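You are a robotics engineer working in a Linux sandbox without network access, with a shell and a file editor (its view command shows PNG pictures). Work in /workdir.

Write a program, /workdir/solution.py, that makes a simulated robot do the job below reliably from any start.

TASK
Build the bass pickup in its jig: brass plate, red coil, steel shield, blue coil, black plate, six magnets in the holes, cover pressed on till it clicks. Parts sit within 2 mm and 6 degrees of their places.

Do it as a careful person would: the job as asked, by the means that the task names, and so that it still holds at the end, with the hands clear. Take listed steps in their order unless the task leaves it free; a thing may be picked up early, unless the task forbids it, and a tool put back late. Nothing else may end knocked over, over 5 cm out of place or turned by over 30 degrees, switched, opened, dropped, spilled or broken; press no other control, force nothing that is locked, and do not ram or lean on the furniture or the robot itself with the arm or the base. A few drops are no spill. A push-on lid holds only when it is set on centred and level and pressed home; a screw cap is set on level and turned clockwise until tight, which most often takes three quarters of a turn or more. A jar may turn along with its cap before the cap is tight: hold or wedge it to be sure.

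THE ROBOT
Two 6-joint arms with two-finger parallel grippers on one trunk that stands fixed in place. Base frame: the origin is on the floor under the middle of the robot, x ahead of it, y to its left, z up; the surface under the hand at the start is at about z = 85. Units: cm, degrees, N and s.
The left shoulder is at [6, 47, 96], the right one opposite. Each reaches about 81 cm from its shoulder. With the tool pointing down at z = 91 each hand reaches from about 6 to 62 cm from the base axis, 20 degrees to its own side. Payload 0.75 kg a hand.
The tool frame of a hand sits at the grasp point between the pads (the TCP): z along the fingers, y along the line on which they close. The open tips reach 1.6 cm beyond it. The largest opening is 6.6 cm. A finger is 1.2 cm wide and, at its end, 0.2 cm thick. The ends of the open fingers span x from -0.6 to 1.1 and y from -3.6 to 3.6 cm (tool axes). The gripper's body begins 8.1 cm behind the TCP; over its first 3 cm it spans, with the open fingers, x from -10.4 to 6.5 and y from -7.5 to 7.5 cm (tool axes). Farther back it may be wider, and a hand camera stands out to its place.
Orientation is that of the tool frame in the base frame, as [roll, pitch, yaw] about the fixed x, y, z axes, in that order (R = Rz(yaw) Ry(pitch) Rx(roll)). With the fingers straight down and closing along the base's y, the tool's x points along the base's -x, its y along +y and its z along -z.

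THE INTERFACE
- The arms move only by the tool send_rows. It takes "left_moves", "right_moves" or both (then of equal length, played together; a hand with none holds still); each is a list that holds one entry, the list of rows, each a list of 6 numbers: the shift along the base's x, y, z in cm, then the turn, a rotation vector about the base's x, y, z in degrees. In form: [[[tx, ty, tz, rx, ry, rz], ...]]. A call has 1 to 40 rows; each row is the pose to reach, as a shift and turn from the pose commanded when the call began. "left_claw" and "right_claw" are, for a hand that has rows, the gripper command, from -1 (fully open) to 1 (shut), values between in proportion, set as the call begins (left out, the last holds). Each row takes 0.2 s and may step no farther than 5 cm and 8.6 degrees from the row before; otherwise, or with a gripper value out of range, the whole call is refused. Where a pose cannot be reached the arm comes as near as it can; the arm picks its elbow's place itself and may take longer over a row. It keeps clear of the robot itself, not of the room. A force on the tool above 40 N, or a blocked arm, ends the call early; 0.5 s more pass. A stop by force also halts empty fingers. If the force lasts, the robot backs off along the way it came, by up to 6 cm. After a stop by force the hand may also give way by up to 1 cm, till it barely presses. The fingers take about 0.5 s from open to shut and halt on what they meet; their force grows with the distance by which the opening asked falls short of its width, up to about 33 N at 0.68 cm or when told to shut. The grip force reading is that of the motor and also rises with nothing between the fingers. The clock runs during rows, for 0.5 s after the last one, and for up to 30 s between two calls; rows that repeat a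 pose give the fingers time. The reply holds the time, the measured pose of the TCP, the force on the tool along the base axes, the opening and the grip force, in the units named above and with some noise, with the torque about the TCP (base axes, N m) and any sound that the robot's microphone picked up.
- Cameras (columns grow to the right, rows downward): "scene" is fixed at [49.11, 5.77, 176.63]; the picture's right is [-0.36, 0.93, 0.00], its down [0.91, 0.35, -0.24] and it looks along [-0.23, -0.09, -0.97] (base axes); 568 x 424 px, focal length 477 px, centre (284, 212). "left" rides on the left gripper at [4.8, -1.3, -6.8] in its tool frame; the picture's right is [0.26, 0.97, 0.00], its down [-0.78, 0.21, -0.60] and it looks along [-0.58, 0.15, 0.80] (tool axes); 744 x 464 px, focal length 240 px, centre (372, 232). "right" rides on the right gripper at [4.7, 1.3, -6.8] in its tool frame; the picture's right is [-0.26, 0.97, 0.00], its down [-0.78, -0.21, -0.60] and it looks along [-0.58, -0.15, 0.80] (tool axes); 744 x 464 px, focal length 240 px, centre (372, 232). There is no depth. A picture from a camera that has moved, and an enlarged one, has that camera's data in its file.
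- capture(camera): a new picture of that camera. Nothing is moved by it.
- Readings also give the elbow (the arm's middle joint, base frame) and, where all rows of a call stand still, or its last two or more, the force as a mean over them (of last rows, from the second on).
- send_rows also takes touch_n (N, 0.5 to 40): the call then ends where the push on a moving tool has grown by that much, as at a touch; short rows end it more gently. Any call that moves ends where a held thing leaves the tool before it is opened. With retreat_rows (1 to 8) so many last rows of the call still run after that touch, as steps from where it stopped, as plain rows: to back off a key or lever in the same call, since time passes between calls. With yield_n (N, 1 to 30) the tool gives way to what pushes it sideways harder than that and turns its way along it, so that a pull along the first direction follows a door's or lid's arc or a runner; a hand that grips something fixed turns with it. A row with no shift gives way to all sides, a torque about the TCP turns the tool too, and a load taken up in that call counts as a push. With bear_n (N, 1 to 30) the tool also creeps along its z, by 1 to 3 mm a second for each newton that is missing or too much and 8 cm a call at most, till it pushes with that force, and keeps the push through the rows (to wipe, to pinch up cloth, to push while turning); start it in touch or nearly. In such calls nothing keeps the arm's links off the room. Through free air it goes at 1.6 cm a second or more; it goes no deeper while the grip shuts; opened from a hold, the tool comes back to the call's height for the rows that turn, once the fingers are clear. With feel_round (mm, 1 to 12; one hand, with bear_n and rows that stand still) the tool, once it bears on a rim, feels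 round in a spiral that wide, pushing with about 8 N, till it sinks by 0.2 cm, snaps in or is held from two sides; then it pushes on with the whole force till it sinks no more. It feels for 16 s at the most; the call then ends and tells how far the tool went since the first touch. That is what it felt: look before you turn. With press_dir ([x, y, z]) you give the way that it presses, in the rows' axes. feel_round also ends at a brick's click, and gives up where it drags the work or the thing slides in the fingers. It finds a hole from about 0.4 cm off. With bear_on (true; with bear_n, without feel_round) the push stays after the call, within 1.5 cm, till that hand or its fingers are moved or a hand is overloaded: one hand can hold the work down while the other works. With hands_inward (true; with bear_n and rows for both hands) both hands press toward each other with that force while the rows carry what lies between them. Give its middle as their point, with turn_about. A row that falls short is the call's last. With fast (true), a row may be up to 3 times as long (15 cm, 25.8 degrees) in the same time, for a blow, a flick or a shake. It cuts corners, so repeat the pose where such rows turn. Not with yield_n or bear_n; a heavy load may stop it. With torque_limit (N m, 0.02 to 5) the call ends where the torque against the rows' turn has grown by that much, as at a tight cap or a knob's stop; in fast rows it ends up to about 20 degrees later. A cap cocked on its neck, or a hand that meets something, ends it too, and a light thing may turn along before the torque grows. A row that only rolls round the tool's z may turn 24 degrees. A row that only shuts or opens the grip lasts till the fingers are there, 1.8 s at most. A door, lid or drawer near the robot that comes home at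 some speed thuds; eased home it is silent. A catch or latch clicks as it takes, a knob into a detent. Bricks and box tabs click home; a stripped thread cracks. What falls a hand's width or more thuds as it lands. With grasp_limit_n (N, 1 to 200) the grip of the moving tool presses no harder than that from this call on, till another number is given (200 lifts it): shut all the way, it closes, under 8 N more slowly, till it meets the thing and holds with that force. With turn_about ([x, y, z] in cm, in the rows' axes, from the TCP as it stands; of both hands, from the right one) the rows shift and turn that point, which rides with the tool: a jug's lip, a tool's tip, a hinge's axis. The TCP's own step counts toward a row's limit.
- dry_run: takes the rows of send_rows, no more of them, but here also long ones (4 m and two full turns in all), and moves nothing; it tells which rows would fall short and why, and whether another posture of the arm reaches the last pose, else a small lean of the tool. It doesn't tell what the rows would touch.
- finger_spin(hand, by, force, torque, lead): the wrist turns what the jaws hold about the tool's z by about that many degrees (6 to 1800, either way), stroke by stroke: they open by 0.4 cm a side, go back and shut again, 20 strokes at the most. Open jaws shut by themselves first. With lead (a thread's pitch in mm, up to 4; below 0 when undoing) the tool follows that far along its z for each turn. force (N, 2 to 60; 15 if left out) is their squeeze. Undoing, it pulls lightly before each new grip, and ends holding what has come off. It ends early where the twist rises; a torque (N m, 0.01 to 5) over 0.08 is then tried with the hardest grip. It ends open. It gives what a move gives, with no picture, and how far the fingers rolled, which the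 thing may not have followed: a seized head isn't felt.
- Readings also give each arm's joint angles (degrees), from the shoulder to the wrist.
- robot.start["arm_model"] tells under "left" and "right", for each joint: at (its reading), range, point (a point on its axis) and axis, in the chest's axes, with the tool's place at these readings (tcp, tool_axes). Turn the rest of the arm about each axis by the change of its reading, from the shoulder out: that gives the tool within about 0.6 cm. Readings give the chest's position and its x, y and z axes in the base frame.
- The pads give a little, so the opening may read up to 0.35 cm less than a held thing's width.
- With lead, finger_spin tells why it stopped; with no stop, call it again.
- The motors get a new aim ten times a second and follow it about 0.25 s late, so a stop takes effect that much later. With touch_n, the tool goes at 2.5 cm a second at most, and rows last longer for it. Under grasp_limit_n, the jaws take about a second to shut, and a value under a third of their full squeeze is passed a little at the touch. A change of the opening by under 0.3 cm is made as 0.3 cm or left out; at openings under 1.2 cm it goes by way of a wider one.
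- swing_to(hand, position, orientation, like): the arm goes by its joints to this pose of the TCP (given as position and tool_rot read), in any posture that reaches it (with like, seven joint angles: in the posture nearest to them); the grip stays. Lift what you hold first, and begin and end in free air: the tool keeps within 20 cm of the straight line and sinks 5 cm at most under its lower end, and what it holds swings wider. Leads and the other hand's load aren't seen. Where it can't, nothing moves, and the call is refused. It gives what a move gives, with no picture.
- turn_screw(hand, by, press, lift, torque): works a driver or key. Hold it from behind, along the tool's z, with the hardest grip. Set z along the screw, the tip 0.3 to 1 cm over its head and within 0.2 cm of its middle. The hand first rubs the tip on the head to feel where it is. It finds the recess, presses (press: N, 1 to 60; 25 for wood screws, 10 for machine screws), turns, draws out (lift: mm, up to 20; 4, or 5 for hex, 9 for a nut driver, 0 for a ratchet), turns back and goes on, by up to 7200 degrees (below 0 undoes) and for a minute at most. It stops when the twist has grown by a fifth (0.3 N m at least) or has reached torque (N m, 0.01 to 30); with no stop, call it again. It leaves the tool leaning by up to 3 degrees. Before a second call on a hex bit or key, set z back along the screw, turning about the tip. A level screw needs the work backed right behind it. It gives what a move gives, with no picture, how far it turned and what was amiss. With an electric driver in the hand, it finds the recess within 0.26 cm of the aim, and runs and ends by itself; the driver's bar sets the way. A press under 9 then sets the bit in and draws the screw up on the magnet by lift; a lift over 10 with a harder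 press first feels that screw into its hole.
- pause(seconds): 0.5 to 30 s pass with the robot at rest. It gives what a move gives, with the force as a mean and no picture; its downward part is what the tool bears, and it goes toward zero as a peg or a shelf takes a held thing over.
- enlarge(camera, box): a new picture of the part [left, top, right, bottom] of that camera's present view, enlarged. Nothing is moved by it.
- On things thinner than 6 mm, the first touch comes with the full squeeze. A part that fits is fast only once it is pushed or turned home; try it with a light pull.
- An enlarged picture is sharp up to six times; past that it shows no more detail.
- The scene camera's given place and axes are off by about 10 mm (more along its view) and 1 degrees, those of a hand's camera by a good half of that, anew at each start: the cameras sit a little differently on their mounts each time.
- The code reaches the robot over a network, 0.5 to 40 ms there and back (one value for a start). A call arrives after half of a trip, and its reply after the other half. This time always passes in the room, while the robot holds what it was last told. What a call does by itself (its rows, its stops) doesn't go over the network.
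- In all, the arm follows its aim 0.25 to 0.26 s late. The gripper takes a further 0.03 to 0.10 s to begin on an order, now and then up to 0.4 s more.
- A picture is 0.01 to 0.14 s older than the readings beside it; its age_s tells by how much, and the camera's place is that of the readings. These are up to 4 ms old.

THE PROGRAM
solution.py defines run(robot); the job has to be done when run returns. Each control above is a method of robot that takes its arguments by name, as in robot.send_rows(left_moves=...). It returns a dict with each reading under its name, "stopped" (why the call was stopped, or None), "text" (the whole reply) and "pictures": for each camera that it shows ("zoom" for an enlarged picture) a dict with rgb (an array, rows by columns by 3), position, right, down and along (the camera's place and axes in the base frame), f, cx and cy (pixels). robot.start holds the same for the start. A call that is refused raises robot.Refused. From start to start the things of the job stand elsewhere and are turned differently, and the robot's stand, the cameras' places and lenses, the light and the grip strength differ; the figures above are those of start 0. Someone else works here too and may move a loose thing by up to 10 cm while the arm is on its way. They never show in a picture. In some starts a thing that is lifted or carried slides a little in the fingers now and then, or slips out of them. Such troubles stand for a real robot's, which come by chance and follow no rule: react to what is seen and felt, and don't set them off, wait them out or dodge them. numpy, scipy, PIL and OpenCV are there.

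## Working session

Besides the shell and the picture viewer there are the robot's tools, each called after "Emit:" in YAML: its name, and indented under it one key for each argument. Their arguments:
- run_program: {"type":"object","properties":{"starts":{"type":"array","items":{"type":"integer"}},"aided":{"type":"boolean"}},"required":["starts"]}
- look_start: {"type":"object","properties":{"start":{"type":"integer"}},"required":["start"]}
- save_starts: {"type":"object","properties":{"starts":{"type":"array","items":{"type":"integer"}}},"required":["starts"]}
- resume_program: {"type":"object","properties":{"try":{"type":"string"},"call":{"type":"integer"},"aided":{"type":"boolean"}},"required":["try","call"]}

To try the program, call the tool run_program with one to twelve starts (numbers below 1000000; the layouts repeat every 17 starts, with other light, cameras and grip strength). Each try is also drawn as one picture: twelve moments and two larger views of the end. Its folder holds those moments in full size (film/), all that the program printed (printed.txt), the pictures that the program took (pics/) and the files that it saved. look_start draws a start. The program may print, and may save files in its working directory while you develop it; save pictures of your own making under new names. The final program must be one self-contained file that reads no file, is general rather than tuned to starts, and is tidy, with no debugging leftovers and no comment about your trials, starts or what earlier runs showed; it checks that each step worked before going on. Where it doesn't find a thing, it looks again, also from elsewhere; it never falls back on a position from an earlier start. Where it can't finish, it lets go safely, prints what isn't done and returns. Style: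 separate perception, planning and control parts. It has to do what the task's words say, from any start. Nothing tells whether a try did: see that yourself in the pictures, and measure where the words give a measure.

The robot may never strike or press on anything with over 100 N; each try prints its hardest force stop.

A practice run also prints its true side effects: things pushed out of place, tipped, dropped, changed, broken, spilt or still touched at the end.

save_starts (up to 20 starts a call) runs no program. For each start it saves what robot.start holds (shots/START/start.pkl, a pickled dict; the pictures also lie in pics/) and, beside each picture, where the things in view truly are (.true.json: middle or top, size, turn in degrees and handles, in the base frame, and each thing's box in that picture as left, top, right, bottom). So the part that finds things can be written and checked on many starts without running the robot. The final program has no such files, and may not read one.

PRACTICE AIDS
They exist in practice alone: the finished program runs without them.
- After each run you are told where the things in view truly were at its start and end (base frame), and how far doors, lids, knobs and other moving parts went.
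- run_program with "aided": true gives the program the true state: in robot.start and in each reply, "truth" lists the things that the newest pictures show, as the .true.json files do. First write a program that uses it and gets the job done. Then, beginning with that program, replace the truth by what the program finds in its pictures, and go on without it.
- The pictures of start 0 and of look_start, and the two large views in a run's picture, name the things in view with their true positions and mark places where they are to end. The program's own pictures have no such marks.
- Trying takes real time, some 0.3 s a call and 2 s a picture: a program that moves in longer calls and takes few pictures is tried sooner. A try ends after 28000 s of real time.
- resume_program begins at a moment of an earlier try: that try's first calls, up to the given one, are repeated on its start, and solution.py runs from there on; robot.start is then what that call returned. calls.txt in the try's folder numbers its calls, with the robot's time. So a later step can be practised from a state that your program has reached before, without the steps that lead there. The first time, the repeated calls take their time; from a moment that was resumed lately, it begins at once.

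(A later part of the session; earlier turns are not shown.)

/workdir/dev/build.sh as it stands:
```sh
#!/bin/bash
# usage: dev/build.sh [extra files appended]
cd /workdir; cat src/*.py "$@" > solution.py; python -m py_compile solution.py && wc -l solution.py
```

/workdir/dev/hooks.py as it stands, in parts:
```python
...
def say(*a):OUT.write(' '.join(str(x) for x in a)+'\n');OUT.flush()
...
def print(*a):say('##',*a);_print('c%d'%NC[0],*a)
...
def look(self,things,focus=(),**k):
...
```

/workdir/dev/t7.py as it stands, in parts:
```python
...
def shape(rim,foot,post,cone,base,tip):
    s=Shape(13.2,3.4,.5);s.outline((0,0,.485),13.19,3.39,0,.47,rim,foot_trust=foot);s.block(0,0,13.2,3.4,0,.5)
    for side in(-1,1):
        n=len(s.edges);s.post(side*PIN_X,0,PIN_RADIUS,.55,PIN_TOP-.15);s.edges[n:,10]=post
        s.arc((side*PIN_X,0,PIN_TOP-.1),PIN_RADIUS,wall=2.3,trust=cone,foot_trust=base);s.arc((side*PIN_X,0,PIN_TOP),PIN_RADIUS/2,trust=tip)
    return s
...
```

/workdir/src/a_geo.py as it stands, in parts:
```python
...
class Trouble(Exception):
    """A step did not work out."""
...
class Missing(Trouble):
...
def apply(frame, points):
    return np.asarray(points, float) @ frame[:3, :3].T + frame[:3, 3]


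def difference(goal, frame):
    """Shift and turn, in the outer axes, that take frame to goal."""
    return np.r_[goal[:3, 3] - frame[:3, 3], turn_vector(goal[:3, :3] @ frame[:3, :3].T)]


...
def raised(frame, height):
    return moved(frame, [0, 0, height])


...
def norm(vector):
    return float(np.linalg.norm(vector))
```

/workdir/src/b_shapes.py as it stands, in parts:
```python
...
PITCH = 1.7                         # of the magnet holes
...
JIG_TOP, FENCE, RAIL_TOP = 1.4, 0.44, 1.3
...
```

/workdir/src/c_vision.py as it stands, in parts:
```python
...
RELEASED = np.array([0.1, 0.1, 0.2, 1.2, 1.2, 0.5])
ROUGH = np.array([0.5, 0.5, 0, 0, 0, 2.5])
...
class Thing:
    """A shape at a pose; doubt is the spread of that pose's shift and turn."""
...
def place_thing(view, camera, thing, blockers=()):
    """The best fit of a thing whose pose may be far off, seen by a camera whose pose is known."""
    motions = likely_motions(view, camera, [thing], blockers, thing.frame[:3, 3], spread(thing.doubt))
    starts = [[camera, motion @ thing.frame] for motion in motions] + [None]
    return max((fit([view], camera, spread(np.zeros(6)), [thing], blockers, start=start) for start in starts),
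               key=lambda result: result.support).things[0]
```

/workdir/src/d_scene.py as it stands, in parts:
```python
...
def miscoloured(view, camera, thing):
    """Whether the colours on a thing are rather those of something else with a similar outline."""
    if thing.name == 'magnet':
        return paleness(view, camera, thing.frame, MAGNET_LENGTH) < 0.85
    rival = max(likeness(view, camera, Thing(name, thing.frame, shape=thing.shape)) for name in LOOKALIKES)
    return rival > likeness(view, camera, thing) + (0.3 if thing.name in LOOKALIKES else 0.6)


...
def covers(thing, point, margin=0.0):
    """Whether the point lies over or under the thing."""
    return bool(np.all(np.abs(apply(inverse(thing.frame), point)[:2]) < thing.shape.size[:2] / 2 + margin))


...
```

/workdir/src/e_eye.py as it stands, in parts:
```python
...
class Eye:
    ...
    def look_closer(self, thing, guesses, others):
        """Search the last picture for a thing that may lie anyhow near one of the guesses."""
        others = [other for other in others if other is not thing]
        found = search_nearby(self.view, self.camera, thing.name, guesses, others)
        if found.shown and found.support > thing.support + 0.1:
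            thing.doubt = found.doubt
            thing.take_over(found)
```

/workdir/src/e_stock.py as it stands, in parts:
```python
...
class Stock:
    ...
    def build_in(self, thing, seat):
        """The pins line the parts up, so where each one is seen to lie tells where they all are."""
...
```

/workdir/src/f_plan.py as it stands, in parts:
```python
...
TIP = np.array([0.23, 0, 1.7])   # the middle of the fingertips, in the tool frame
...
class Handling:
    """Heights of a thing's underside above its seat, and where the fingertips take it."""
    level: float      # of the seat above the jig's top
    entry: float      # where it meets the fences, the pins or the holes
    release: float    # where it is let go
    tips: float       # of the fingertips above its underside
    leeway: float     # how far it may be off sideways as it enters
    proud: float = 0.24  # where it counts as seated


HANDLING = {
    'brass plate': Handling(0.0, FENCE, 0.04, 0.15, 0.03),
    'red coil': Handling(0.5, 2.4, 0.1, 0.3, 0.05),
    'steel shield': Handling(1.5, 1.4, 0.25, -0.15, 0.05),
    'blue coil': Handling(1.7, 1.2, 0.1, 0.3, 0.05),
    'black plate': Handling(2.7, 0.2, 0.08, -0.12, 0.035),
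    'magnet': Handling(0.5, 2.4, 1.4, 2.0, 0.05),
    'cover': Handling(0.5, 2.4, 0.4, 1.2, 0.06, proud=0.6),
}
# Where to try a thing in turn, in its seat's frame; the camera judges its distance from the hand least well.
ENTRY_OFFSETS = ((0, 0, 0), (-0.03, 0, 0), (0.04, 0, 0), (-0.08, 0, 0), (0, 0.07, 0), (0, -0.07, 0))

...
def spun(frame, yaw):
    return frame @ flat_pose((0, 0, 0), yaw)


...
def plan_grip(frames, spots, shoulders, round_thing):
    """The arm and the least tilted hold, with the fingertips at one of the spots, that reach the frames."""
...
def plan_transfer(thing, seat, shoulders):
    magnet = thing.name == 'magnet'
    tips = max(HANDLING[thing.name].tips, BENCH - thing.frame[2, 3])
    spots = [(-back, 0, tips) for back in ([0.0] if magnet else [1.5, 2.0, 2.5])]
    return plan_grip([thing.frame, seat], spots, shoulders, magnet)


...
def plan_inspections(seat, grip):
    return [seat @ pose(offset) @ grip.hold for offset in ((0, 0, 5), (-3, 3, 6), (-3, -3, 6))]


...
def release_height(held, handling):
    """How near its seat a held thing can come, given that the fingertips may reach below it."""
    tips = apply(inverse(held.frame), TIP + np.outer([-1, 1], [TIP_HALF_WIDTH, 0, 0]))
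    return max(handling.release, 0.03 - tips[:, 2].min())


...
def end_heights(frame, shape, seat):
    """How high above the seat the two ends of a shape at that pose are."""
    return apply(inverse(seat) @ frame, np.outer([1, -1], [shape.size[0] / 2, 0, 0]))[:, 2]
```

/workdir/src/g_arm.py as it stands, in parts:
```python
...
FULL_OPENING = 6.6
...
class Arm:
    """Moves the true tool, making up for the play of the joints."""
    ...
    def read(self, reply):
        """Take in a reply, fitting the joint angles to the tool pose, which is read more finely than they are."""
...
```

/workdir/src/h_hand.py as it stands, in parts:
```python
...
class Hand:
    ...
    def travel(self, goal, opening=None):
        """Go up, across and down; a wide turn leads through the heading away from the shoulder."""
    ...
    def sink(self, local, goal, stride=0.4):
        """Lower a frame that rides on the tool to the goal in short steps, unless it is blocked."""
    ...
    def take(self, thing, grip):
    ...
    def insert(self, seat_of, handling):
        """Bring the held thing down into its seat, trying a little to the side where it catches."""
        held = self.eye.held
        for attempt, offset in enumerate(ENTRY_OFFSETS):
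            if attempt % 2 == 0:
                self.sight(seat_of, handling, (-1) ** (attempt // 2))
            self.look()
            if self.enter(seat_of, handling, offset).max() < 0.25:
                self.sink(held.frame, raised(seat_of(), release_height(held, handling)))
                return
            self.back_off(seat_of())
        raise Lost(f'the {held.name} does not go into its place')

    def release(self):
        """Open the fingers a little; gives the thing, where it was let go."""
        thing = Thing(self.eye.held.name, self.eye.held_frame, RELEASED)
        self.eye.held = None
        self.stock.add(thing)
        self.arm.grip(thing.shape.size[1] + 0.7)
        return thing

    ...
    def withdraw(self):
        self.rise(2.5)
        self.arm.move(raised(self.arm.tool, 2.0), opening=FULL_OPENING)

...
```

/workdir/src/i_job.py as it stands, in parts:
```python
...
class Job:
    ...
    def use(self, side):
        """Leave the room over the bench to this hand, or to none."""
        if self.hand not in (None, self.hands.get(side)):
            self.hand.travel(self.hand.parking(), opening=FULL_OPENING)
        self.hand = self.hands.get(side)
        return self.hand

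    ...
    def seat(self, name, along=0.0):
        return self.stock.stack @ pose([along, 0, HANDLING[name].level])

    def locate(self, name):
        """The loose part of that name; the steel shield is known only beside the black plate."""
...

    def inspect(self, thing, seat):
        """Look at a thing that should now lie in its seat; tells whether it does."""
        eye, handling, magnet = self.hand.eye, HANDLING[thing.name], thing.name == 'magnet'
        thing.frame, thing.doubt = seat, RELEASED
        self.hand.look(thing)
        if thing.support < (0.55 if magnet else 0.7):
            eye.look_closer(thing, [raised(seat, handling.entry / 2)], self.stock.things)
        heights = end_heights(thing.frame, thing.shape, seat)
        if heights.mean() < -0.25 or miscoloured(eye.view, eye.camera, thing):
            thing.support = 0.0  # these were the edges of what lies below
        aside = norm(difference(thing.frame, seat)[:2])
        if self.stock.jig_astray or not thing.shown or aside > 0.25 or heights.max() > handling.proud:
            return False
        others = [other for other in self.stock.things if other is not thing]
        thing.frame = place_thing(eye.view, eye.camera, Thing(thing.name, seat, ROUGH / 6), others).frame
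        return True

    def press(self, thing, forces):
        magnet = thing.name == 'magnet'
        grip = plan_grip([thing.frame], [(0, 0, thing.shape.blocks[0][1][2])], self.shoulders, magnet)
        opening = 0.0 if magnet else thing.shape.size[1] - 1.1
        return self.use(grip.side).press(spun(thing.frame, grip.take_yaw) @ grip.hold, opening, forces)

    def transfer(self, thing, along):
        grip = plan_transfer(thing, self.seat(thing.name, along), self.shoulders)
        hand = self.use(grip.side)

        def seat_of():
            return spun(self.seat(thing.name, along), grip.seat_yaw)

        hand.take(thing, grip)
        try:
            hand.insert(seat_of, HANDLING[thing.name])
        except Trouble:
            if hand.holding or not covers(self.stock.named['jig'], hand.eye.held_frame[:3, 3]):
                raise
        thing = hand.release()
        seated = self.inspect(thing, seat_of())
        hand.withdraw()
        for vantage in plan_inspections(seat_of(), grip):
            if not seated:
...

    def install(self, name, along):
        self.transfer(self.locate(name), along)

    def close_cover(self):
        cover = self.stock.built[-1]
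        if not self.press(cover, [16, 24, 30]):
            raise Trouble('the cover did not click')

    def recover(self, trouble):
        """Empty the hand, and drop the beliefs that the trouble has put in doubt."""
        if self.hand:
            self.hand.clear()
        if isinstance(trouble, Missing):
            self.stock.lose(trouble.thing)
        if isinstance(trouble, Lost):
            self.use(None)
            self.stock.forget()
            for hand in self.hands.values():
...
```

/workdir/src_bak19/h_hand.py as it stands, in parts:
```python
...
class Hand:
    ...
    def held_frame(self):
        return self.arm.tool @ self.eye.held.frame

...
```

View /workdir/dev/a.png

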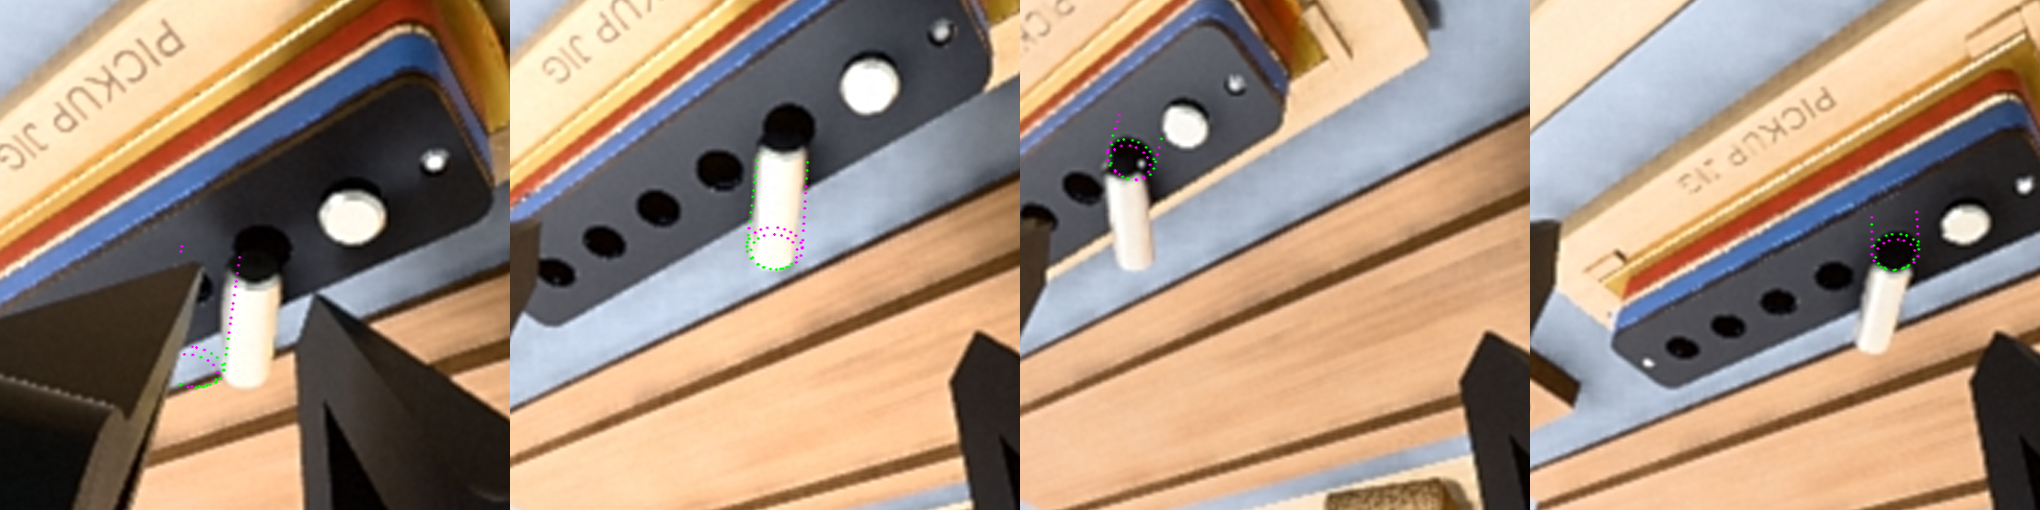

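```bash
cd /workdir && python - <<'E'
import cv2,numpy as np
ims=[]
for n in (276,280,289,291,295,302,306,330,334,341,347,349,353,364,367,370,383,385):
    im=cv2.imread('runs/033_start162/pics/%03d_left.png'%n)[90:250,290:450];im=cv2.resize(im,None,fx=2,fy=2,interpolation=cv2.INTER_CUBIC);cv2.putText(im,str(n),(5,20),0,.7,(0,255,0),2);ims.append(im)
cv2.imwrite('dev/a.png',np.vstack([np.hstack(ims[k:k+6]) for k in (0,6,12)]))
E
sed -n 238,275p runs/033_start162/calls.txt | tr '\n' ';'
```

```text
238 324.4 s capture;239 326.4 s send_rows;240 328.2 s send_rows;241 328.2 s capture;242 330.1 s send_rows;243 331.0 s send_rows;244 331.9 s send_rows;245 332.0 s capture;246 333.2 s send_rows;247 334.2 s send_rows;248 335.1 s send_rows;249 336.1 s send_rows;250 337.0 s send_rows;251 337.9 s send_rows;252 338.8 s send_rows;253 339.8 s send_rows;254 339.8 s capture;255 341.6 s send_rows;256 341.6 s capture;257 343.3 s send_rows;258 344.4 s send_rows;259 344.4 s capture;260 346.1 s send_rows;261 347.0 s send_rows;262 347.9 s send_rows;263 348.9 s send_rows;264 349.8 s send_rows;265 350.8 s send_rows;266 350.8 s capture;267 352.2 s send_rows;268 353.1 s send_rows;269 354.4 s send_rows;270 354.4 s capture;271 357.1 s send_rows;272 358.6 s send_rows;273 360.1 s send_rows;274 360.1 s capture;275 363.3 s send_rows;
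```

View /workdir/dev/a.png

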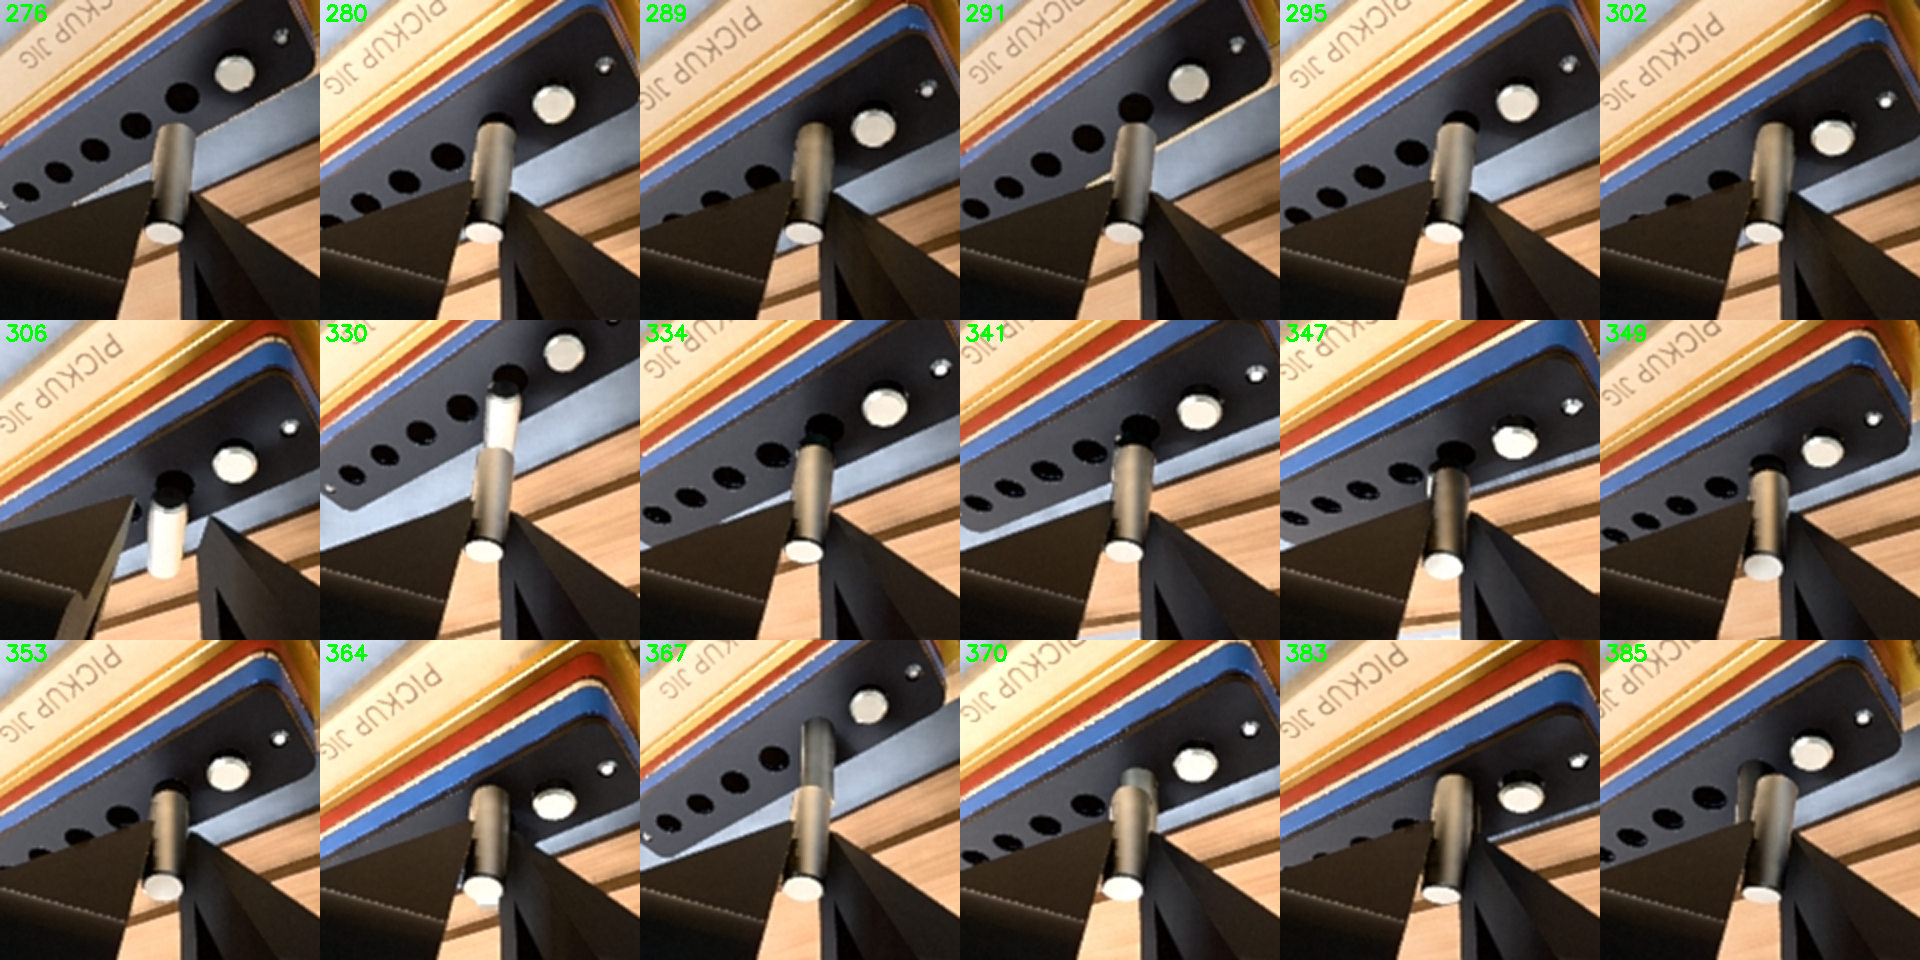

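```bash
cd /workdir && cat > dev/an50.py <<'E'
import glob,re
import numpy as np
np.set_printoptions(precision=2,suppress=True,linewidth=200)
R={}
num=lambda l:[float(x) for x in re.findall(r'\[([^\]]*)\]',l)[-1].split()]
for f in sorted(glob.glob('runs/02[5-9]_*/trace.txt')+glob.glob('runs/03[14]_*/trace.txt')):
    T=open(f).read().split('\n');name=None
    for i,l in enumerate(T):
        if l.startswith('== take'):name=l.split()[2]
        if l.startswith('=> enter'):
            h=max(num(l));s1=[x for x in T[i-3:i] if 'sink' in x][-1]
            nxt=T[i+1];fin=None
            if 'sink' in nxt and h<.25:fin=(num(nxt)[2],nxt.rstrip().endswith('B'))
            ins=[x for x in T[i+1:i+6] if x.startswith('=> inspect')]
            R.setdefault(name,[]).append((h,num(s1)[2],s1.rstrip().endswith('B'),fin,ins[0][:17] if ins else '',f.split('/')[1],i))
for n,v in R.items():
    h=np.array([x[0] for x in v]);print(n,len(v),np.histogram(h,np.arange(-.4,1.01,.1))[0])
    fz=np.array([x[3][0] for x in v if x[3]]);print('   final',np.histogram(fz,[-3,-1,-.6,-.4,-.3,-.2,-.1,0,1])[0],'B',sum(x[3][1] for x in v if x[3]))
for x in R['magnet']:
    if .1<x[0]<.42 or x[3] and (x[3][0]<-.1 or x[3][1] or x[2]) or 'False' in x[4]:print(x)
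E
python dev/an50.py
```

```text
brass 59 [ 0  0  0 13 34 10  1  1  0  0  0  0  0  0]
   final [ 0  0  0  0  0  0 21 36] B 1
red 67 [ 0  1  4 23 25  4  0  1  2  7  0  0  0  0]
   final [ 0  0  0  0  0  0 25 32] B 1
steel 67 [ 0  1  7 16 23  8  2  4  1  3  2  0  0  0]
   final [ 0  0  0  0  0  0 15 42] B 1
blue 59 [ 0  0  1 24 27  4  0  0  1  1  1  0  0  0]
   final [ 0  0  0  0  0  0 21 35] B 0
black 56 [ 0  0  1 16 29  8  2  0  0  0  0  0  0  0]
   final [ 0  0  0  0  0  0 15 41] B 0
magnet 390 [  4  12  57 157  97   4   2   1   5  12  24  11   4   0]
   final [  0   0   0   0   0   0  78 253] B 0
cover 54 [ 0  1  2 19 26  6  0  0  0  0  0  0  0  0]
   final [ 0  0  0  0  0  0 12 42] B 0
(0.29, -0.29, True, None, '', '025_start88', 333)
(-0.03, 0.01, False, (0.04, False), '=> inspect False ', '025_start88', 380)
(-0.01, 0.03, False, (0.17, False), '=> inspect False ', '025_start88', 555)
(0.29, -0.26, True, None, '', '025_start88', 591)
(0.11, 0.1, False, (0.01, False), '=> inspect True [', '025_start90', 233)
(0.3, -0.48, True, None, '', '027_start109', 183)
(-0.05, 0.09, False, (0.01, False), '=> inspect False ', '031_start147', 194)
(0.12, 0.07, False, (-0.01, False), '=> inspect True [', '034_start162', 210)
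```

```bash
cd /workdir && python - <<'E'
p='src/h_hand.py';s=open(p).read()
old='''                self.sink(held.frame, raised(seat_of(), release_height(held, handling)))
                return
'''
new='''                lowest = raised(seat_of(), release_height(held, handling))
                self.sink(held.frame, lowest)
                if difference(self.eye.held_frame, lowest)[2] < 0.2:
                    return
'''
assert old in s;s=s.replace(old,new);open(p,'w').write(s)

p='src/i_job.py';s=open(p).read()
old=s[s.index("    def inspect(self"):s.index("    def install(self")]
new='''    def inspect(self, thing, seat):
        """Look at a thing that should now lie in its seat; tells whether it does."""
        eye, handling, magnet = self.hand.eye, HANDLING[thing.name], thing.name == 'magnet'
        thing.frame, thing.doubt = seat, RELEASED
        self.hand.look(thing)
        if thing.support < (0.55 if magnet else 0.7):
            eye.look_closer(thing, [raised(seat, handling.entry / 2)], self.stock.things)
        heights = end_heights(thing.frame, thing.shape, seat)
        aside = norm(difference(thing.frame, seat)[:2])
        if heights.mean() < -0.25 or magnet and aside > PITCH / 2 or miscoloured(eye.view, eye.camera, thing):
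            thing.support = 0.0  # these were the edges of what lies below it or beside it
        if self.stock.jig_astray or not thing.shown or aside > 0.25 or heights.max() > handling.proud:
            return False
        others = [other for other in self.stock.things if other is not thing]
        thing.frame = place_thing(eye.view, eye.camera, Thing(thing.name, seat, ROUGH / 6), others).frame
        return True

    def verify(self, thing, seat_of, grip):
        """Inspect a thing from one side after another, until it is seen to lie in its seat."""
        for vantage in plan_inspections(seat_of(), grip):
            self.use(grip.side).travel(vantage, opening=FULL_OPENING)
            if self.inspect(thing, seat_of()):
                return True
        return False

    def press(self, thing, forces):
        magnet = thing.name == 'magnet'
        grip = plan_grip([thing.frame], [(0, 0, thing.shape.blocks[0][1][2])], self.shoulders, magnet)
        opening = 0.0 if magnet else thing.shape.size[1] - 1.1
        return self.use(grip.side).press(spun(thing.frame, grip.take_yaw) @ grip.hold, opening, forces)

    def bed_in(self, thing, seat_of, grip):
        """See to it that a thing just let go lies in its seat, with a light push where it hangs."""
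        seated = self.inspect(thing, seat_of())
        self.hand.withdraw()
        seated = seated or self.verify(thing, seat_of, grip)
        for force in HANDLING[thing.name].pushes:
            if not seated and thing.name == 'magnet':  # it is hard to see, and may stand at any depth in its hole
                thing.frame = raised(seat_of(), HANDLING['magnet'].entry)
            elif seated or not thing.shown:
                break
            self.press(thing, [force])
            seated = self.verify(thing, seat_of, grip)
        if not thing.shown:
            raise Missing(thing)
        if not seated:
            raise Trouble(f'the {thing.name} did not settle in its place')
        self.stock.build_in(thing, seat_of())

'''
s=s.replace(old,new)
old=s[s.index("    def install(self"):s.index("    def close_cover(self")]
new='''    def install(self, name, along):
        thing = self.locate(name)
        grip = plan_transfer(thing, self.seat(name, along), self.shoulders)
        hand = self.use(grip.side)

        def seat_of():
            return spun(self.seat(name, along), grip.seat_yaw)

        hand.take(thing, grip)
        try:
            hand.insert(seat_of, HANDLING[name])
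        except Trouble:
            if hand.holding or not covers(self.stock.named['jig'], hand.eye.held_frame[:3, 3]):
                raise
        self.bed_in(hand.release(), seat_of, grip)

'''
s=s.replace(old,new);open(p,'w').write(s)

p='src/f_plan.py';s=open(p).read()
old=s[s.index("    level: float"):s.index("# Where to try a thing")]
new='''    level: float          # of the seat above the jig's top
    entry: float          # where it meets the fences, the pins or the holes
    release: float        # where it is let go
    tips: float           # of the fingertips above its underside
    leeway: float         # how far it may be off sideways as it enters
    proud: float = 0.24   # where it counts as seated
    pushes: tuple = (6,)  # the forces with which it may be helped down


HANDLING = {
    'brass plate': Handling(0.0, FENCE, 0.04, 0.15, 0.03, pushes=()),
    'red coil': Handling(0.5, 2.4, 0.1, 0.3, 0.05),
    'steel shield': Handling(1.5, 1.4, 0.25, -0.15, 0.05),
    'blue coil': Handling(1.7, 1.2, 0.1, 0.3, 0.05),
    'black plate': Handling(2.7, 0.2, 0.08, -0.12, 0.035),
    'magnet': Handling(0.5, 2.4, 1.4, 2.0, 0.05, pushes=(6, 10)),
    'cover': Handling(0.5, 2.4, 0.4, 1.2, 0.06, proud=0.6),
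}
'''
s=s.replace(old,new);open(p,'w').write(s)
E
cat > dev/x_rim.py <<'E'

# ---- experiment: magnets aimed at the rim and taken for entered; some not recognised after release ----
import random
RNG=random.Random(5);ST={'n':0}
_enter=Hand.enter
def enter(self,seat_of,handling,offset):
    if self.eye.held.name!='magnet' or offset!=ENTRY_OFFSETS[0]:return _enter(self,seat_of,handling,offset)
    ST['n']+=1;a=RNG.uniform(0,6.28);r=RNG.choice([.18,.25,.35])
    h=_enter(self,seat_of,handling,(r*np.cos(a),r*np.sin(a),0));say('RIM',r,h);SUM.append('R')
    ST['blind']=4*(ST['n']%2)
    return 0*h
Hand.enter=enter
_insp=Job.inspect
def inspect(self,thing,seat):
    r=_insp(self,thing,seat)
    if thing.name=='magnet' and ST.get('blind'):ST['blind']-=1;thing.support=0;return False
    return r
Job.inspect=inspect
_press=Arm.nudge
def nudge(self,steps,**o):
    z=apply(self.tool,TIP);_press(self,steps,**o)
    if 'bear_n' in o:say('PRESS tip from',z,'to',apply(self.tool,TIP))
Arm.nudge=nudge
E
dev/build.sh dev/hooks.py dev/x_rim.py; grep -n "transfer" src/*.py dev/hooks.py
```

```text
1950 solution.py
src/f_plan.py:91:def plan_transfer(thing, seat, shoulders):
src/i_job.py:127:        grip = plan_transfer(thing, self.seat(name, along), self.shoulders)
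```

Emit:
run_program:
  starts: [162,165,166,167]
  aided: true

```text
start 162: the program ran to its end; ended at 740 s after 580 calls; force stops 0; side effects: none; picture: runs/035_start162/film.png
truly, at the start (base frame, cm): brass plate middle [47.8, 8.0, 87.7], turned -1.0 degrees; red coil middle [47.6, -4.8, 86.8], turned -1.0 degrees; steel shield middle [47.5, -11.0, 86.4], turned -1.0 degrees; blue coil middle [47.9, 14.4, 86.8], turned -1.0 degrees; black plate middle [47.7, 1.4, 86.4], turned -1.0 degrees; pole magnet middle [32.2, -6.1, 86.9], turned -91.0 degrees; pole magnet middle [32.1, -10.1, 86.9], turned -91.0 degrees; pole magnet middle [32.0, -14.1, 86.9], turned -91.0 degrees; pole magnet middle [36.0, -6.2, 86.9], turned -91.0 degrees; pole magnet middle [35.9, -10.2, 86.9], turned -91.0 degrees; pole magnet middle [35.8, -14.2, 86.9], turned -91.0 degrees; pickup cover middle [48.0, 21.0, 87.6], turned -1.0 degrees; magnet rack middle [34.0, -10.2, 85.7], turned -91.0 degrees; pickup parts rack middle [47.7, 4.8, 85.6], turned -91.0 degrees; sanding block middle [63.0, 4.0, 86.5], turned -10.0 degrees; felt buffing block middle [63.0, -8.0, 86.5], turned -78.0 degrees
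truly, at the end (base frame, cm): brass plate middle [34.6, 9.0, 87.8], turned -90.0 degrees; black plate middle [34.6, 9.0, 89.2], turned -90.0 degrees; pole magnet middle [34.6, 13.2, 88.3], turned -69.0 degrees; pole magnet middle [34.6, 9.8, 88.3], turned -79.0 degrees; pole magnet middle [34.6, 6.4, 88.3], turned -70.0 degrees; pole magnet middle [34.6, 11.5, 88.3], turned -80.0 degrees; pole magnet middle [34.6, 8.1, 88.3], turned -76.0 degrees; pole magnet middle [34.6, 4.7, 88.3], turned -72.0 degrees; pickup cover middle [34.6, 9.0, 88.3], turned -89.0 degrees; magnet rack middle [34.0, -10.2, 85.7], turned -92.0 degrees
c577 The pickup is built.
 bra:o red:o ste:o blu:o bla:o mag:xRo!!!! mag:xRo mag:xRo mag:xRo mag:xR mag:xRxxo cov:o

start 165: the program ran to its end; ended at 841 s after 598 calls; force stops 0; side effects: none; picture: runs/035_start165/film.png
truly, at the start (base frame, cm): brass plate middle [42.1, 8.4, 87.7], turned -1.0 degrees; red coil middle [41.9, -4.4, 86.8], turned -1.0 degrees; steel shield middle [41.8, -10.6, 86.4], turned -1.0 degrees; blue coil middle [42.1, 14.8, 86.8], turned -1.0 degrees; black plate middle [42.0, 1.8, 86.4], turned -1.0 degrees; pole magnet middle [25.3, -7.0, 86.9], turned -88.0 degrees; pole magnet middle [25.4, -11.0, 86.9], turned -88.0 degrees; pole magnet middle [25.6, -15.0, 86.9], turned -88.0 degrees; pole magnet middle [29.1, -6.9, 86.9], turned -88.0 degrees; pole magnet middle [29.2, -10.9, 86.9], turned -88.0 degrees; pole magnet middle [29.3, -14.9, 86.9], turned -88.0 degrees; pickup cover middle [42.2, 21.4, 87.6], turned -1.0 degrees; magnet rack middle [27.3, -10.9, 85.7], turned -88.0 degrees; pickup parts rack middle [42.0, 5.2, 85.6], turned -91.0 degrees; felt buffing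 block middle [58.0, -8.0, 86.5], turned -78.0 degrees; sanding block middle [58.0, 4.0, 86.5], turned -10.0 degrees
truly, at the end (base frame, cm): brass plate middle [29.6, 9.0, 87.8], turned -90.0 degrees; black plate middle [29.6, 8.9, 89.2], turned 90.0 degrees; pole magnet middle [29.6, 11.5, 88.3], turned -69.0 degrees; pole magnet middle [29.6, 8.1, 88.3], turned -78.0 degrees; pole magnet middle [29.6, 4.7, 88.3], turned -81.0 degrees; pole magnet middle [29.6, 13.2, 88.3], turned -69.0 degrees; pole magnet middle [29.6, 9.8, 88.3], turned -50.0 degrees; pole magnet middle [29.6, 6.4, 88.3], turned -74.0 degrees; pickup cover middle [29.6, 9.0, 88.3], turned -90.0 degrees; magnet rack middle [27.2, -11.0, 85.7], turned -89.0 degrees
c68 Trying again, as the right hand was stopped: stopped in row 13 (right hand): the held thing left the tool; the commanded pose is now the measured one.
c595 The pickup is built.
 bra:o red: red:o ste:o blu:o bla:o mag:xRo mag:xRo mag:xRo mag:xRo mag:xRo mag:xRo cov:o

start 166: the program ran to its end; ended at 727 s after 548 calls; force stops 0; side effects: none; picture: runs/035_start166/film.png
truly, at the start (base frame, cm): brass plate middle [48.3, 1.6, 87.7], turned 0.0 degrees; red coil middle [48.2, -11.2, 86.8], turned 0.0 degrees; steel shield middle [48.2, -17.4, 86.4], turned 0.0 degrees; blue coil middle [48.3, 8.0, 86.8], turned 0.0 degrees; black plate middle [48.3, -5.0, 86.4], turned 0.0 degrees; pole magnet middle [33.1, -18.0, 86.9], turned -104.0 degrees; pole magnet middle [32.1, -21.9, 86.9], turned -104.0 degrees; pole magnet middle [31.1, -25.8, 86.9], turned -104.0 degrees; pole magnet middle [36.8, -19.0, 86.9], turned -104.0 degrees; pole magnet middle [35.8, -22.8, 86.9], turned -104.0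 degrees; pole magnet middle [34.8, -26.7, 86.9], turned -104.0 degrees; pickup cover middle [48.3, 14.6, 87.6], turned 0.0 degrees; magnet rack middle [33.9, -22.4, 85.7], turned -104.0 degrees; pickup parts rack middle [48.3, -1.6, 85.6], turned -90.0 degrees; felt buffing block middle [63.0, -18.0, 86.5], turned -78.0 degrees; wax tin lid middle [65.0, -28.0, 87.9], turned -90.0 degrees
truly, at the end (base frame, cm): brass plate middle [34.6, -1.0, 87.8], turned -90.0 degrees; black plate middle [34.6, -1.0, 89.2], turned 90.0 degrees; pole magnet middle [34.6, 3.3, 88.3], turned -93.0 degrees; pole magnet middle [34.6, -0.1, 88.3], turned -91.0 degrees; pole magnet middle [34.6, -3.5, 88.3], turned -82.0 degrees; pole magnet middle [34.6, 1.6, 88.3], turned -87.0 degrees; pole magnet middle [34.6, -1.8, 88.3], turned -80.0 degrees; pole magnet middle [34.6, -5.2, 88.3], turned -82.0 degrees; pickup cover middle [34.6, -1.0, 88.3], turned -90.0 degrees; magnet rack middle [33.6, -22.8, 85.7], turned -103.0 degrees; wax tin lid middle [65.0, -28.0, 87.9], turned -90.0 degrees; wax tin middle [65.0, -28.0, 86.4], turned -90.0 degrees
c545 The pickup is built.
 bra:o red:o ste:o blu:o bla:o mag:xRo mag:xRo mag:xRo mag:xRo mag:xRo mag:xRo cov:o

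start 167: the program ran to its end; ended at 743 s after 543 calls; force stops 0; side effects: none; picture: runs/035_start167/film.png
truly, at the start (base frame, cm): brass plate middle [53.2, 5.2, 87.7], turned 0.0 degrees; red coil middle [53.2, -7.6, 86.8], turned 0.0 degrees; steel shield middle [53.2, -13.8, 86.4], turned 0.0 degrees; blue coil middle [53.2, 11.6, 86.8], turned 0.0 degrees; black plate middle [53.2, -1.4, 86.4], turned 0.0 degrees; pole magnet middle [37.4, -11.5, 86.9], turned -101.0 degrees; pole magnet middle [36.6, -15.5, 86.9], turned -101.0 degrees; pole magnet middle [35.8, -19.4, 86.9], turned -101.0 degrees; pole magnet middle [41.1, -12.3, 86.9], turned -101.0 degrees; pole magnet middle [40.4, -16.2, 86.9], turned -101.0 degrees; pole magnet middle [39.6, -20.1, 86.9], turned -101.0 degrees; pickup cover middle [53.2, 18.2, 87.6], turned 0.0 degrees; magnet rack middle [38.5, -15.8, 85.7], turned -101.0 degrees; pickup parts rack middle [53.2, 2.0, 85.6], turned -90.0 degrees; felt buffing block middle [68.0, -13.0, 86.5], turned -78.0 degrees; wax tin lid middle [70.0, -23.0, 87.9], turned -90.0 degrees
truly, at the end (base frame, cm): brass plate middle [39.6, 4.0, 87.8], turned -90.0 degrees; black plate middle [39.6, 3.9, 89.2], turned 90.0 degrees; pole magnet middle [39.6, 8.2, 88.3], turned -83.0 degrees; pole magnet middle [39.6, 4.8, 88.3], turned -87.0 degrees; pole magnet middle [39.6, 1.4, 88.3], turned -85.0 degrees; pole magnet middle [39.6, 6.5, 88.3], turned -88.0 degrees; pole magnet middle [39.6, 3.1, 88.3], turned -85.0 degrees; pole magnet middle [39.6, -0.3, 88.3], turned -77.0 degrees; pickup cover middle [39.6, 4.0, 88.3], turned -89.0 degrees; magnet rack middle [38.3, -16.0, 85.7], turned -101.0 degrees
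c540 The pickup is built.
 bra:o red:o ste:xo blu:o bla:o mag:xRo mag:xRo mag:xRo mag:xRo mag:xRo mag:xRo cov:o
```

```bash
cd /workdir; for s in 162 165 166 167; do echo == $s; grep -A2 -E '^RIM' runs/035_start$s/trace.txt | grep -v '^--' | sed -E 's/ L[0-9]+ c[0-9]+ . ok=. d=\[[^]]*\]//' | paste - - - | cut -c1-230; grep PRESS runs/035_start$s/trace.txt; done; grep -B22 -A3 -m1 'Trying again' runs/035_start165/trace.txt | cut -c1-200 | tail -12
```

```text
== 162
RIM 0.35 [0.46 0.53]	  sink n=2 [ 0.04  0.34 -0.79 -1.57 -2.   -0.39] B	  jig:491/92 bla:270/92 held 102/74 [ 0.32 -0.02 -0.27 -0.05  8.4   0.02]
RIM 0.35 [0.48 0.49]	  sink n=2 [-0.38  0.12 -0.85  0.59  0.69 -0.29] B	  jig:586/91 bla:400/90 held 97/85 [ 0.02  0.01 -0.05 -0.09  0.5   0.02]
RIM 0.35 [0.52 0.51]	  sink n=2 [-0.16  0.29 -0.83  0.51  0.65 -0.51] B	  jig:572/90 bla:550/91 held 90/76 [-0.33 -0.03  0.22 -0.36 -3.37  0.06]
RIM 0.35 [0.7  0.69]	  sink n=2 [-0.25  0.07 -1.06 -1.43  1.64  0.4 ] B	  jig:319/79 bla:685/89 held 146/87 [ 0.2   0.03 -0.2   0.02  2.8  -0.01]
RIM 0.25 [0.51 0.51]	  sink n=4 [-0.05 -0.05 -0.04  0.47  0.96 -0.37] 	  jig:326/86 mag:116/86 bla:492/61 moved [-0.02  0.01  0.08  0.1  -0.23  0.  ]
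RIM 0.18 [0.58 0.55]	  sink n=2 [-0.23 -0.04 -0.98 -2.03  0.99 -0.02] B	  jig:458/88 bla:322/76 held 131/84 [-0.07 -0.01  0.3  -0.23  5.7   0.03]
PRESS tip from [34.38 13.99 92.91] to [34.41 13.95 89.77]
PRESS tip from [34.47 10.67 92.72] to [34.6  10.36 89.97]
PRESS tip from [34.39  7.26 92.71] to [34.42  7.24 89.72]
PRESS tip from [34.38  9.85 90.35] to [34.46  9.67 89.55]
PRESS tip from [34.46  9.67 89.55] to [34.5   9.76 89.49]
== 165
RIM 0.35 [0.5  0.54]	  sink n=2 [-0.04  0.28 -0.85 -0.78 -0.96  0.04] B	  jig:351/91 bla:302/79 held 107/80 [-0.05 -0.03  0.   -0.1   0.61  0.02]
RIM 0.35 [0.57 0.58]	  sink n=2 [-0.34  0.16 -0.94  1.    0.57 -0.39] B	  jig:368/91 bla:475/95 held 112/87 [ 0.24  0.04 -0.09 -0.85  6.4   0.1 ]
RIM 0.35 [0.58 0.58]	  sink n=2 [-0.2  -0.26 -0.97 -0.16 -0.42 -0.34] B	  jig:317/93 bla:715/85 held 111/74 [-0.09 -0.01  0.02  0.11 -1.02 -0.02]
RIM 0.35 [0.55 0.56]	  sink n=2 [-0.32 -0.08 -0.94 -0.66  0.4  -0.  ] B	  jig:349/89 bla:655/89 held 120/83 [ 0.38 -0.01 -0.29  0.72  7.29 -0.1 ]
RIM 0.25 [0.6  0.61]	  sink n=2 [-0.12 -0.26 -1.   -0.35 -0.44 -0.02] B	  jig:398/90 bla:420/90 held 107/88 [ 0.    0.    0.01  0.03 -0.07 -0.  ]
RIM 0.18 [0.68 0.65]	  sink n=2 [-0.23 -0.05 -1.05 -2.35  0.78  0.22] B	  jig:241/83 bla:310/89 held 107/82 [ 0.07  0.   -0.01  0.17  1.37 -0.01]
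PRESS tip from [31.07 11.76 92.8 ] to [31.05 11.78 89.74]
PRESS tip from [31.06  8.27 92.85] to [30.95  8.43 90.41]
PRESS tip from [31.    4.95 92.73] to [30.98  4.95 89.64]
PRESS tip from [31.06  7.53 90.47] to [31.1   7.42 89.54]
PRESS tip from [31.1   7.42 89.54] to [31.14  7.42 89.5 ]
== 166
RIM 0.35 [0.58 0.62]	  sink n=2 [-0.26 -0.   -0.93  1.09 -0.85  0.31] B	  jig:388/94 bla:765/83 held 105/82 [ 0.27 -0.   -0.17  0.26  5.84 -0.01]
RIM 0.35 [0.58 0.56]	  sink n=2 [ 0.12 -0.27 -0.94 -2.46  0.65  0.26] B	  jig:372/94 bla:782/89 held 106/88 [ 0.29  0.02 -0.12 -0.52  6.49  0.06]
RIM 0.35 [0.58 0.55]	  sink n=2 [-0.25 -0.15 -0.94 -1.8   0.62 -0.01] B	  jig:336/87 bla:737/84 held 80/92 [-0.32 -0.03  0.13  0.07 -5.44  0.  ]
RIM 0.35 [0.57 0.55]	  sink n=2 [-0.35  0.08 -0.93 -2.62  1.4   0.98] B	  jig:383/81 bla:587/85 held 97/79 [ 0.1  -0.03 -0.03 -0.08  1.78  0.01]
RIM 0.25 [0.57 0.57]	  sink n=2 [-0.18 -0.34 -0.96 -1.01 -0.1   0.26] B	  jig:353/87 bla:472/87 held 87/85 [-0.21 -0.    0.09 -0.39 -3.71  0.02]
RIM 0.18 [0.51 0.49]	  sink n=2 [-0.33 -0.16 -0.87 -2.09  0.75 -0.34] B	  jig:275/94 bla:260/75 held 88/89 [ 0.   -0.04 -0.01 -0.03  0.47  0.01]
PRESS tip from [34.09  1.74 92.8 ] to [34.21  1.54 90.22]
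PRESS tip from [34.   -1.63 92.85] to [34.   -1.64 89.81]
PRESS tip from [33.96 -5.   92.91] to [33.92 -5.06 89.78]
PRESS tip from [33.99 -2.4  90.54] to [34.08 -2.3  89.5 ]
PRESS tip from [34.08 -2.3  89.5 ] to [34.07 -2.36 89.44]
== 167
RIM 0.35 [0.6  0.56]	  sink n=2 [-0.22  0.01 -0.94 -3.19  2.02 -0.33] B	  jig:208/93 bra:201/42 bla:847/92 held 133/83 [ 0.3  -0.03 -0.29  0.62  6.02 -0.16]
RIM 0.35 [0.55 0.54]	  sink n=2 [ 0.14 -0.24 -0.91 -1.74  1.02 -0.26] B	  jig:249/96 bra:192/58 bla:887/86 held 126/87 [ 0.21  0.02 -0.18 -0.14  4.67  0.03]
RIM 0.35 [0.53 0.49]	  sink n=2 [-0.24 -0.19 -0.88 -1.73  1.94  0.13] B	  jig:376/83 bra:253/44 bla:827/93 held 106/83 [-0.21 -0.03  0.2  -0.37 -0.36  0.06]
RIM 0.35 [0.5  0.57]	  sink n=2 [-0.29  0.09 -0.92  2.24 -1.08 -0.13] B	  jig:453/92 bla:640/83 held 111/87 [ 0.12  0.   -0.08 -0.23  3.14  0.05]
RIM 0.25 [0.55 0.54]	  sink n=2 [-0.13 -0.19 -0.86 -0.57  0.45 -0.37] B	  jig:419/93 bla:505/76 held 102/83 [-0.06 -0.03  0.    0.09 -0.8  -0.01]
RIM 0.18 [0.58 0.57]	  sink n=2 [-0.15 -0.04 -0.97 -1.48  0.94 -0.08] B	  jig:365/95 bla:330/70 held 97/88 [ 0.01 -0.01  0.   -0.1  -0.03  0.03]
PRESS tip from [39.45  5.47 92.92] to [39.48  5.54 89.78]
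PRESS tip from [39.5   2.09 92.94] to [39.46  2.1  89.83]
PRESS tip from [39.47 -1.33 93.01] to [39.44 -1.32 89.9 ]
PRESS tip from [39.38  1.35 90.38] to [39.49  1.27 89.65]
PRESS tip from [39.49  1.27 89.65] to [39.56  1.32 89.57]
  settle 0.15 n=1 [ 0.04 -0.04 -0.   -0.03  0.08  0.53] 
  sink 0.8 n=1 [-0.08  0.06  0.01 -0.14  0.1   0.61] 
  sink 0.2 n=3 [0.08 0.02 0.18 0.09 0.06 0.61] 
  settle 0.25 n=1 [-0.01  0.02  0.12  0.27 -0.01  0.46] 
  sink 0.15 n=0 [-0.01  0.02 -0.03  0.27 -0.01  0.46] 
  shut: opening 2.58 force 33.6
== insert   c67 t=125
  !! c68  stopped in row 13 (right hand): the held thing left the tool; the commanded pose is now the measured one stopped in row 13 (right hand): the held thing left the tool; the commanded pose is n
## Trying again, as the right hand was stopped: stopped in row 13 (right hand): the held thing left the tool; the commanded pose is now the measured one.
== survey c70 t=131
  L14 c74 l ok=1 d=[-0.05 -0.06  0.01  0.05  0.02 -0.06] jig:460/84 bla:300/9 red:1110/45 bra:430/59
  L15 c76 l ok=1 d=[-0.02 -0.02  0.    0.   -0.18 -0.09] jig:711/85 bla:312/16 red:1562/30
```

```bash
cd /workdir; rm -rf src_bak35; cp -r src src_bak35; dev/build.sh dev/hooks.py; df -h /workdir | tail -1
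```

```text
1927 solution.py
/dev/vda        252G   14G   68G  17% /
```

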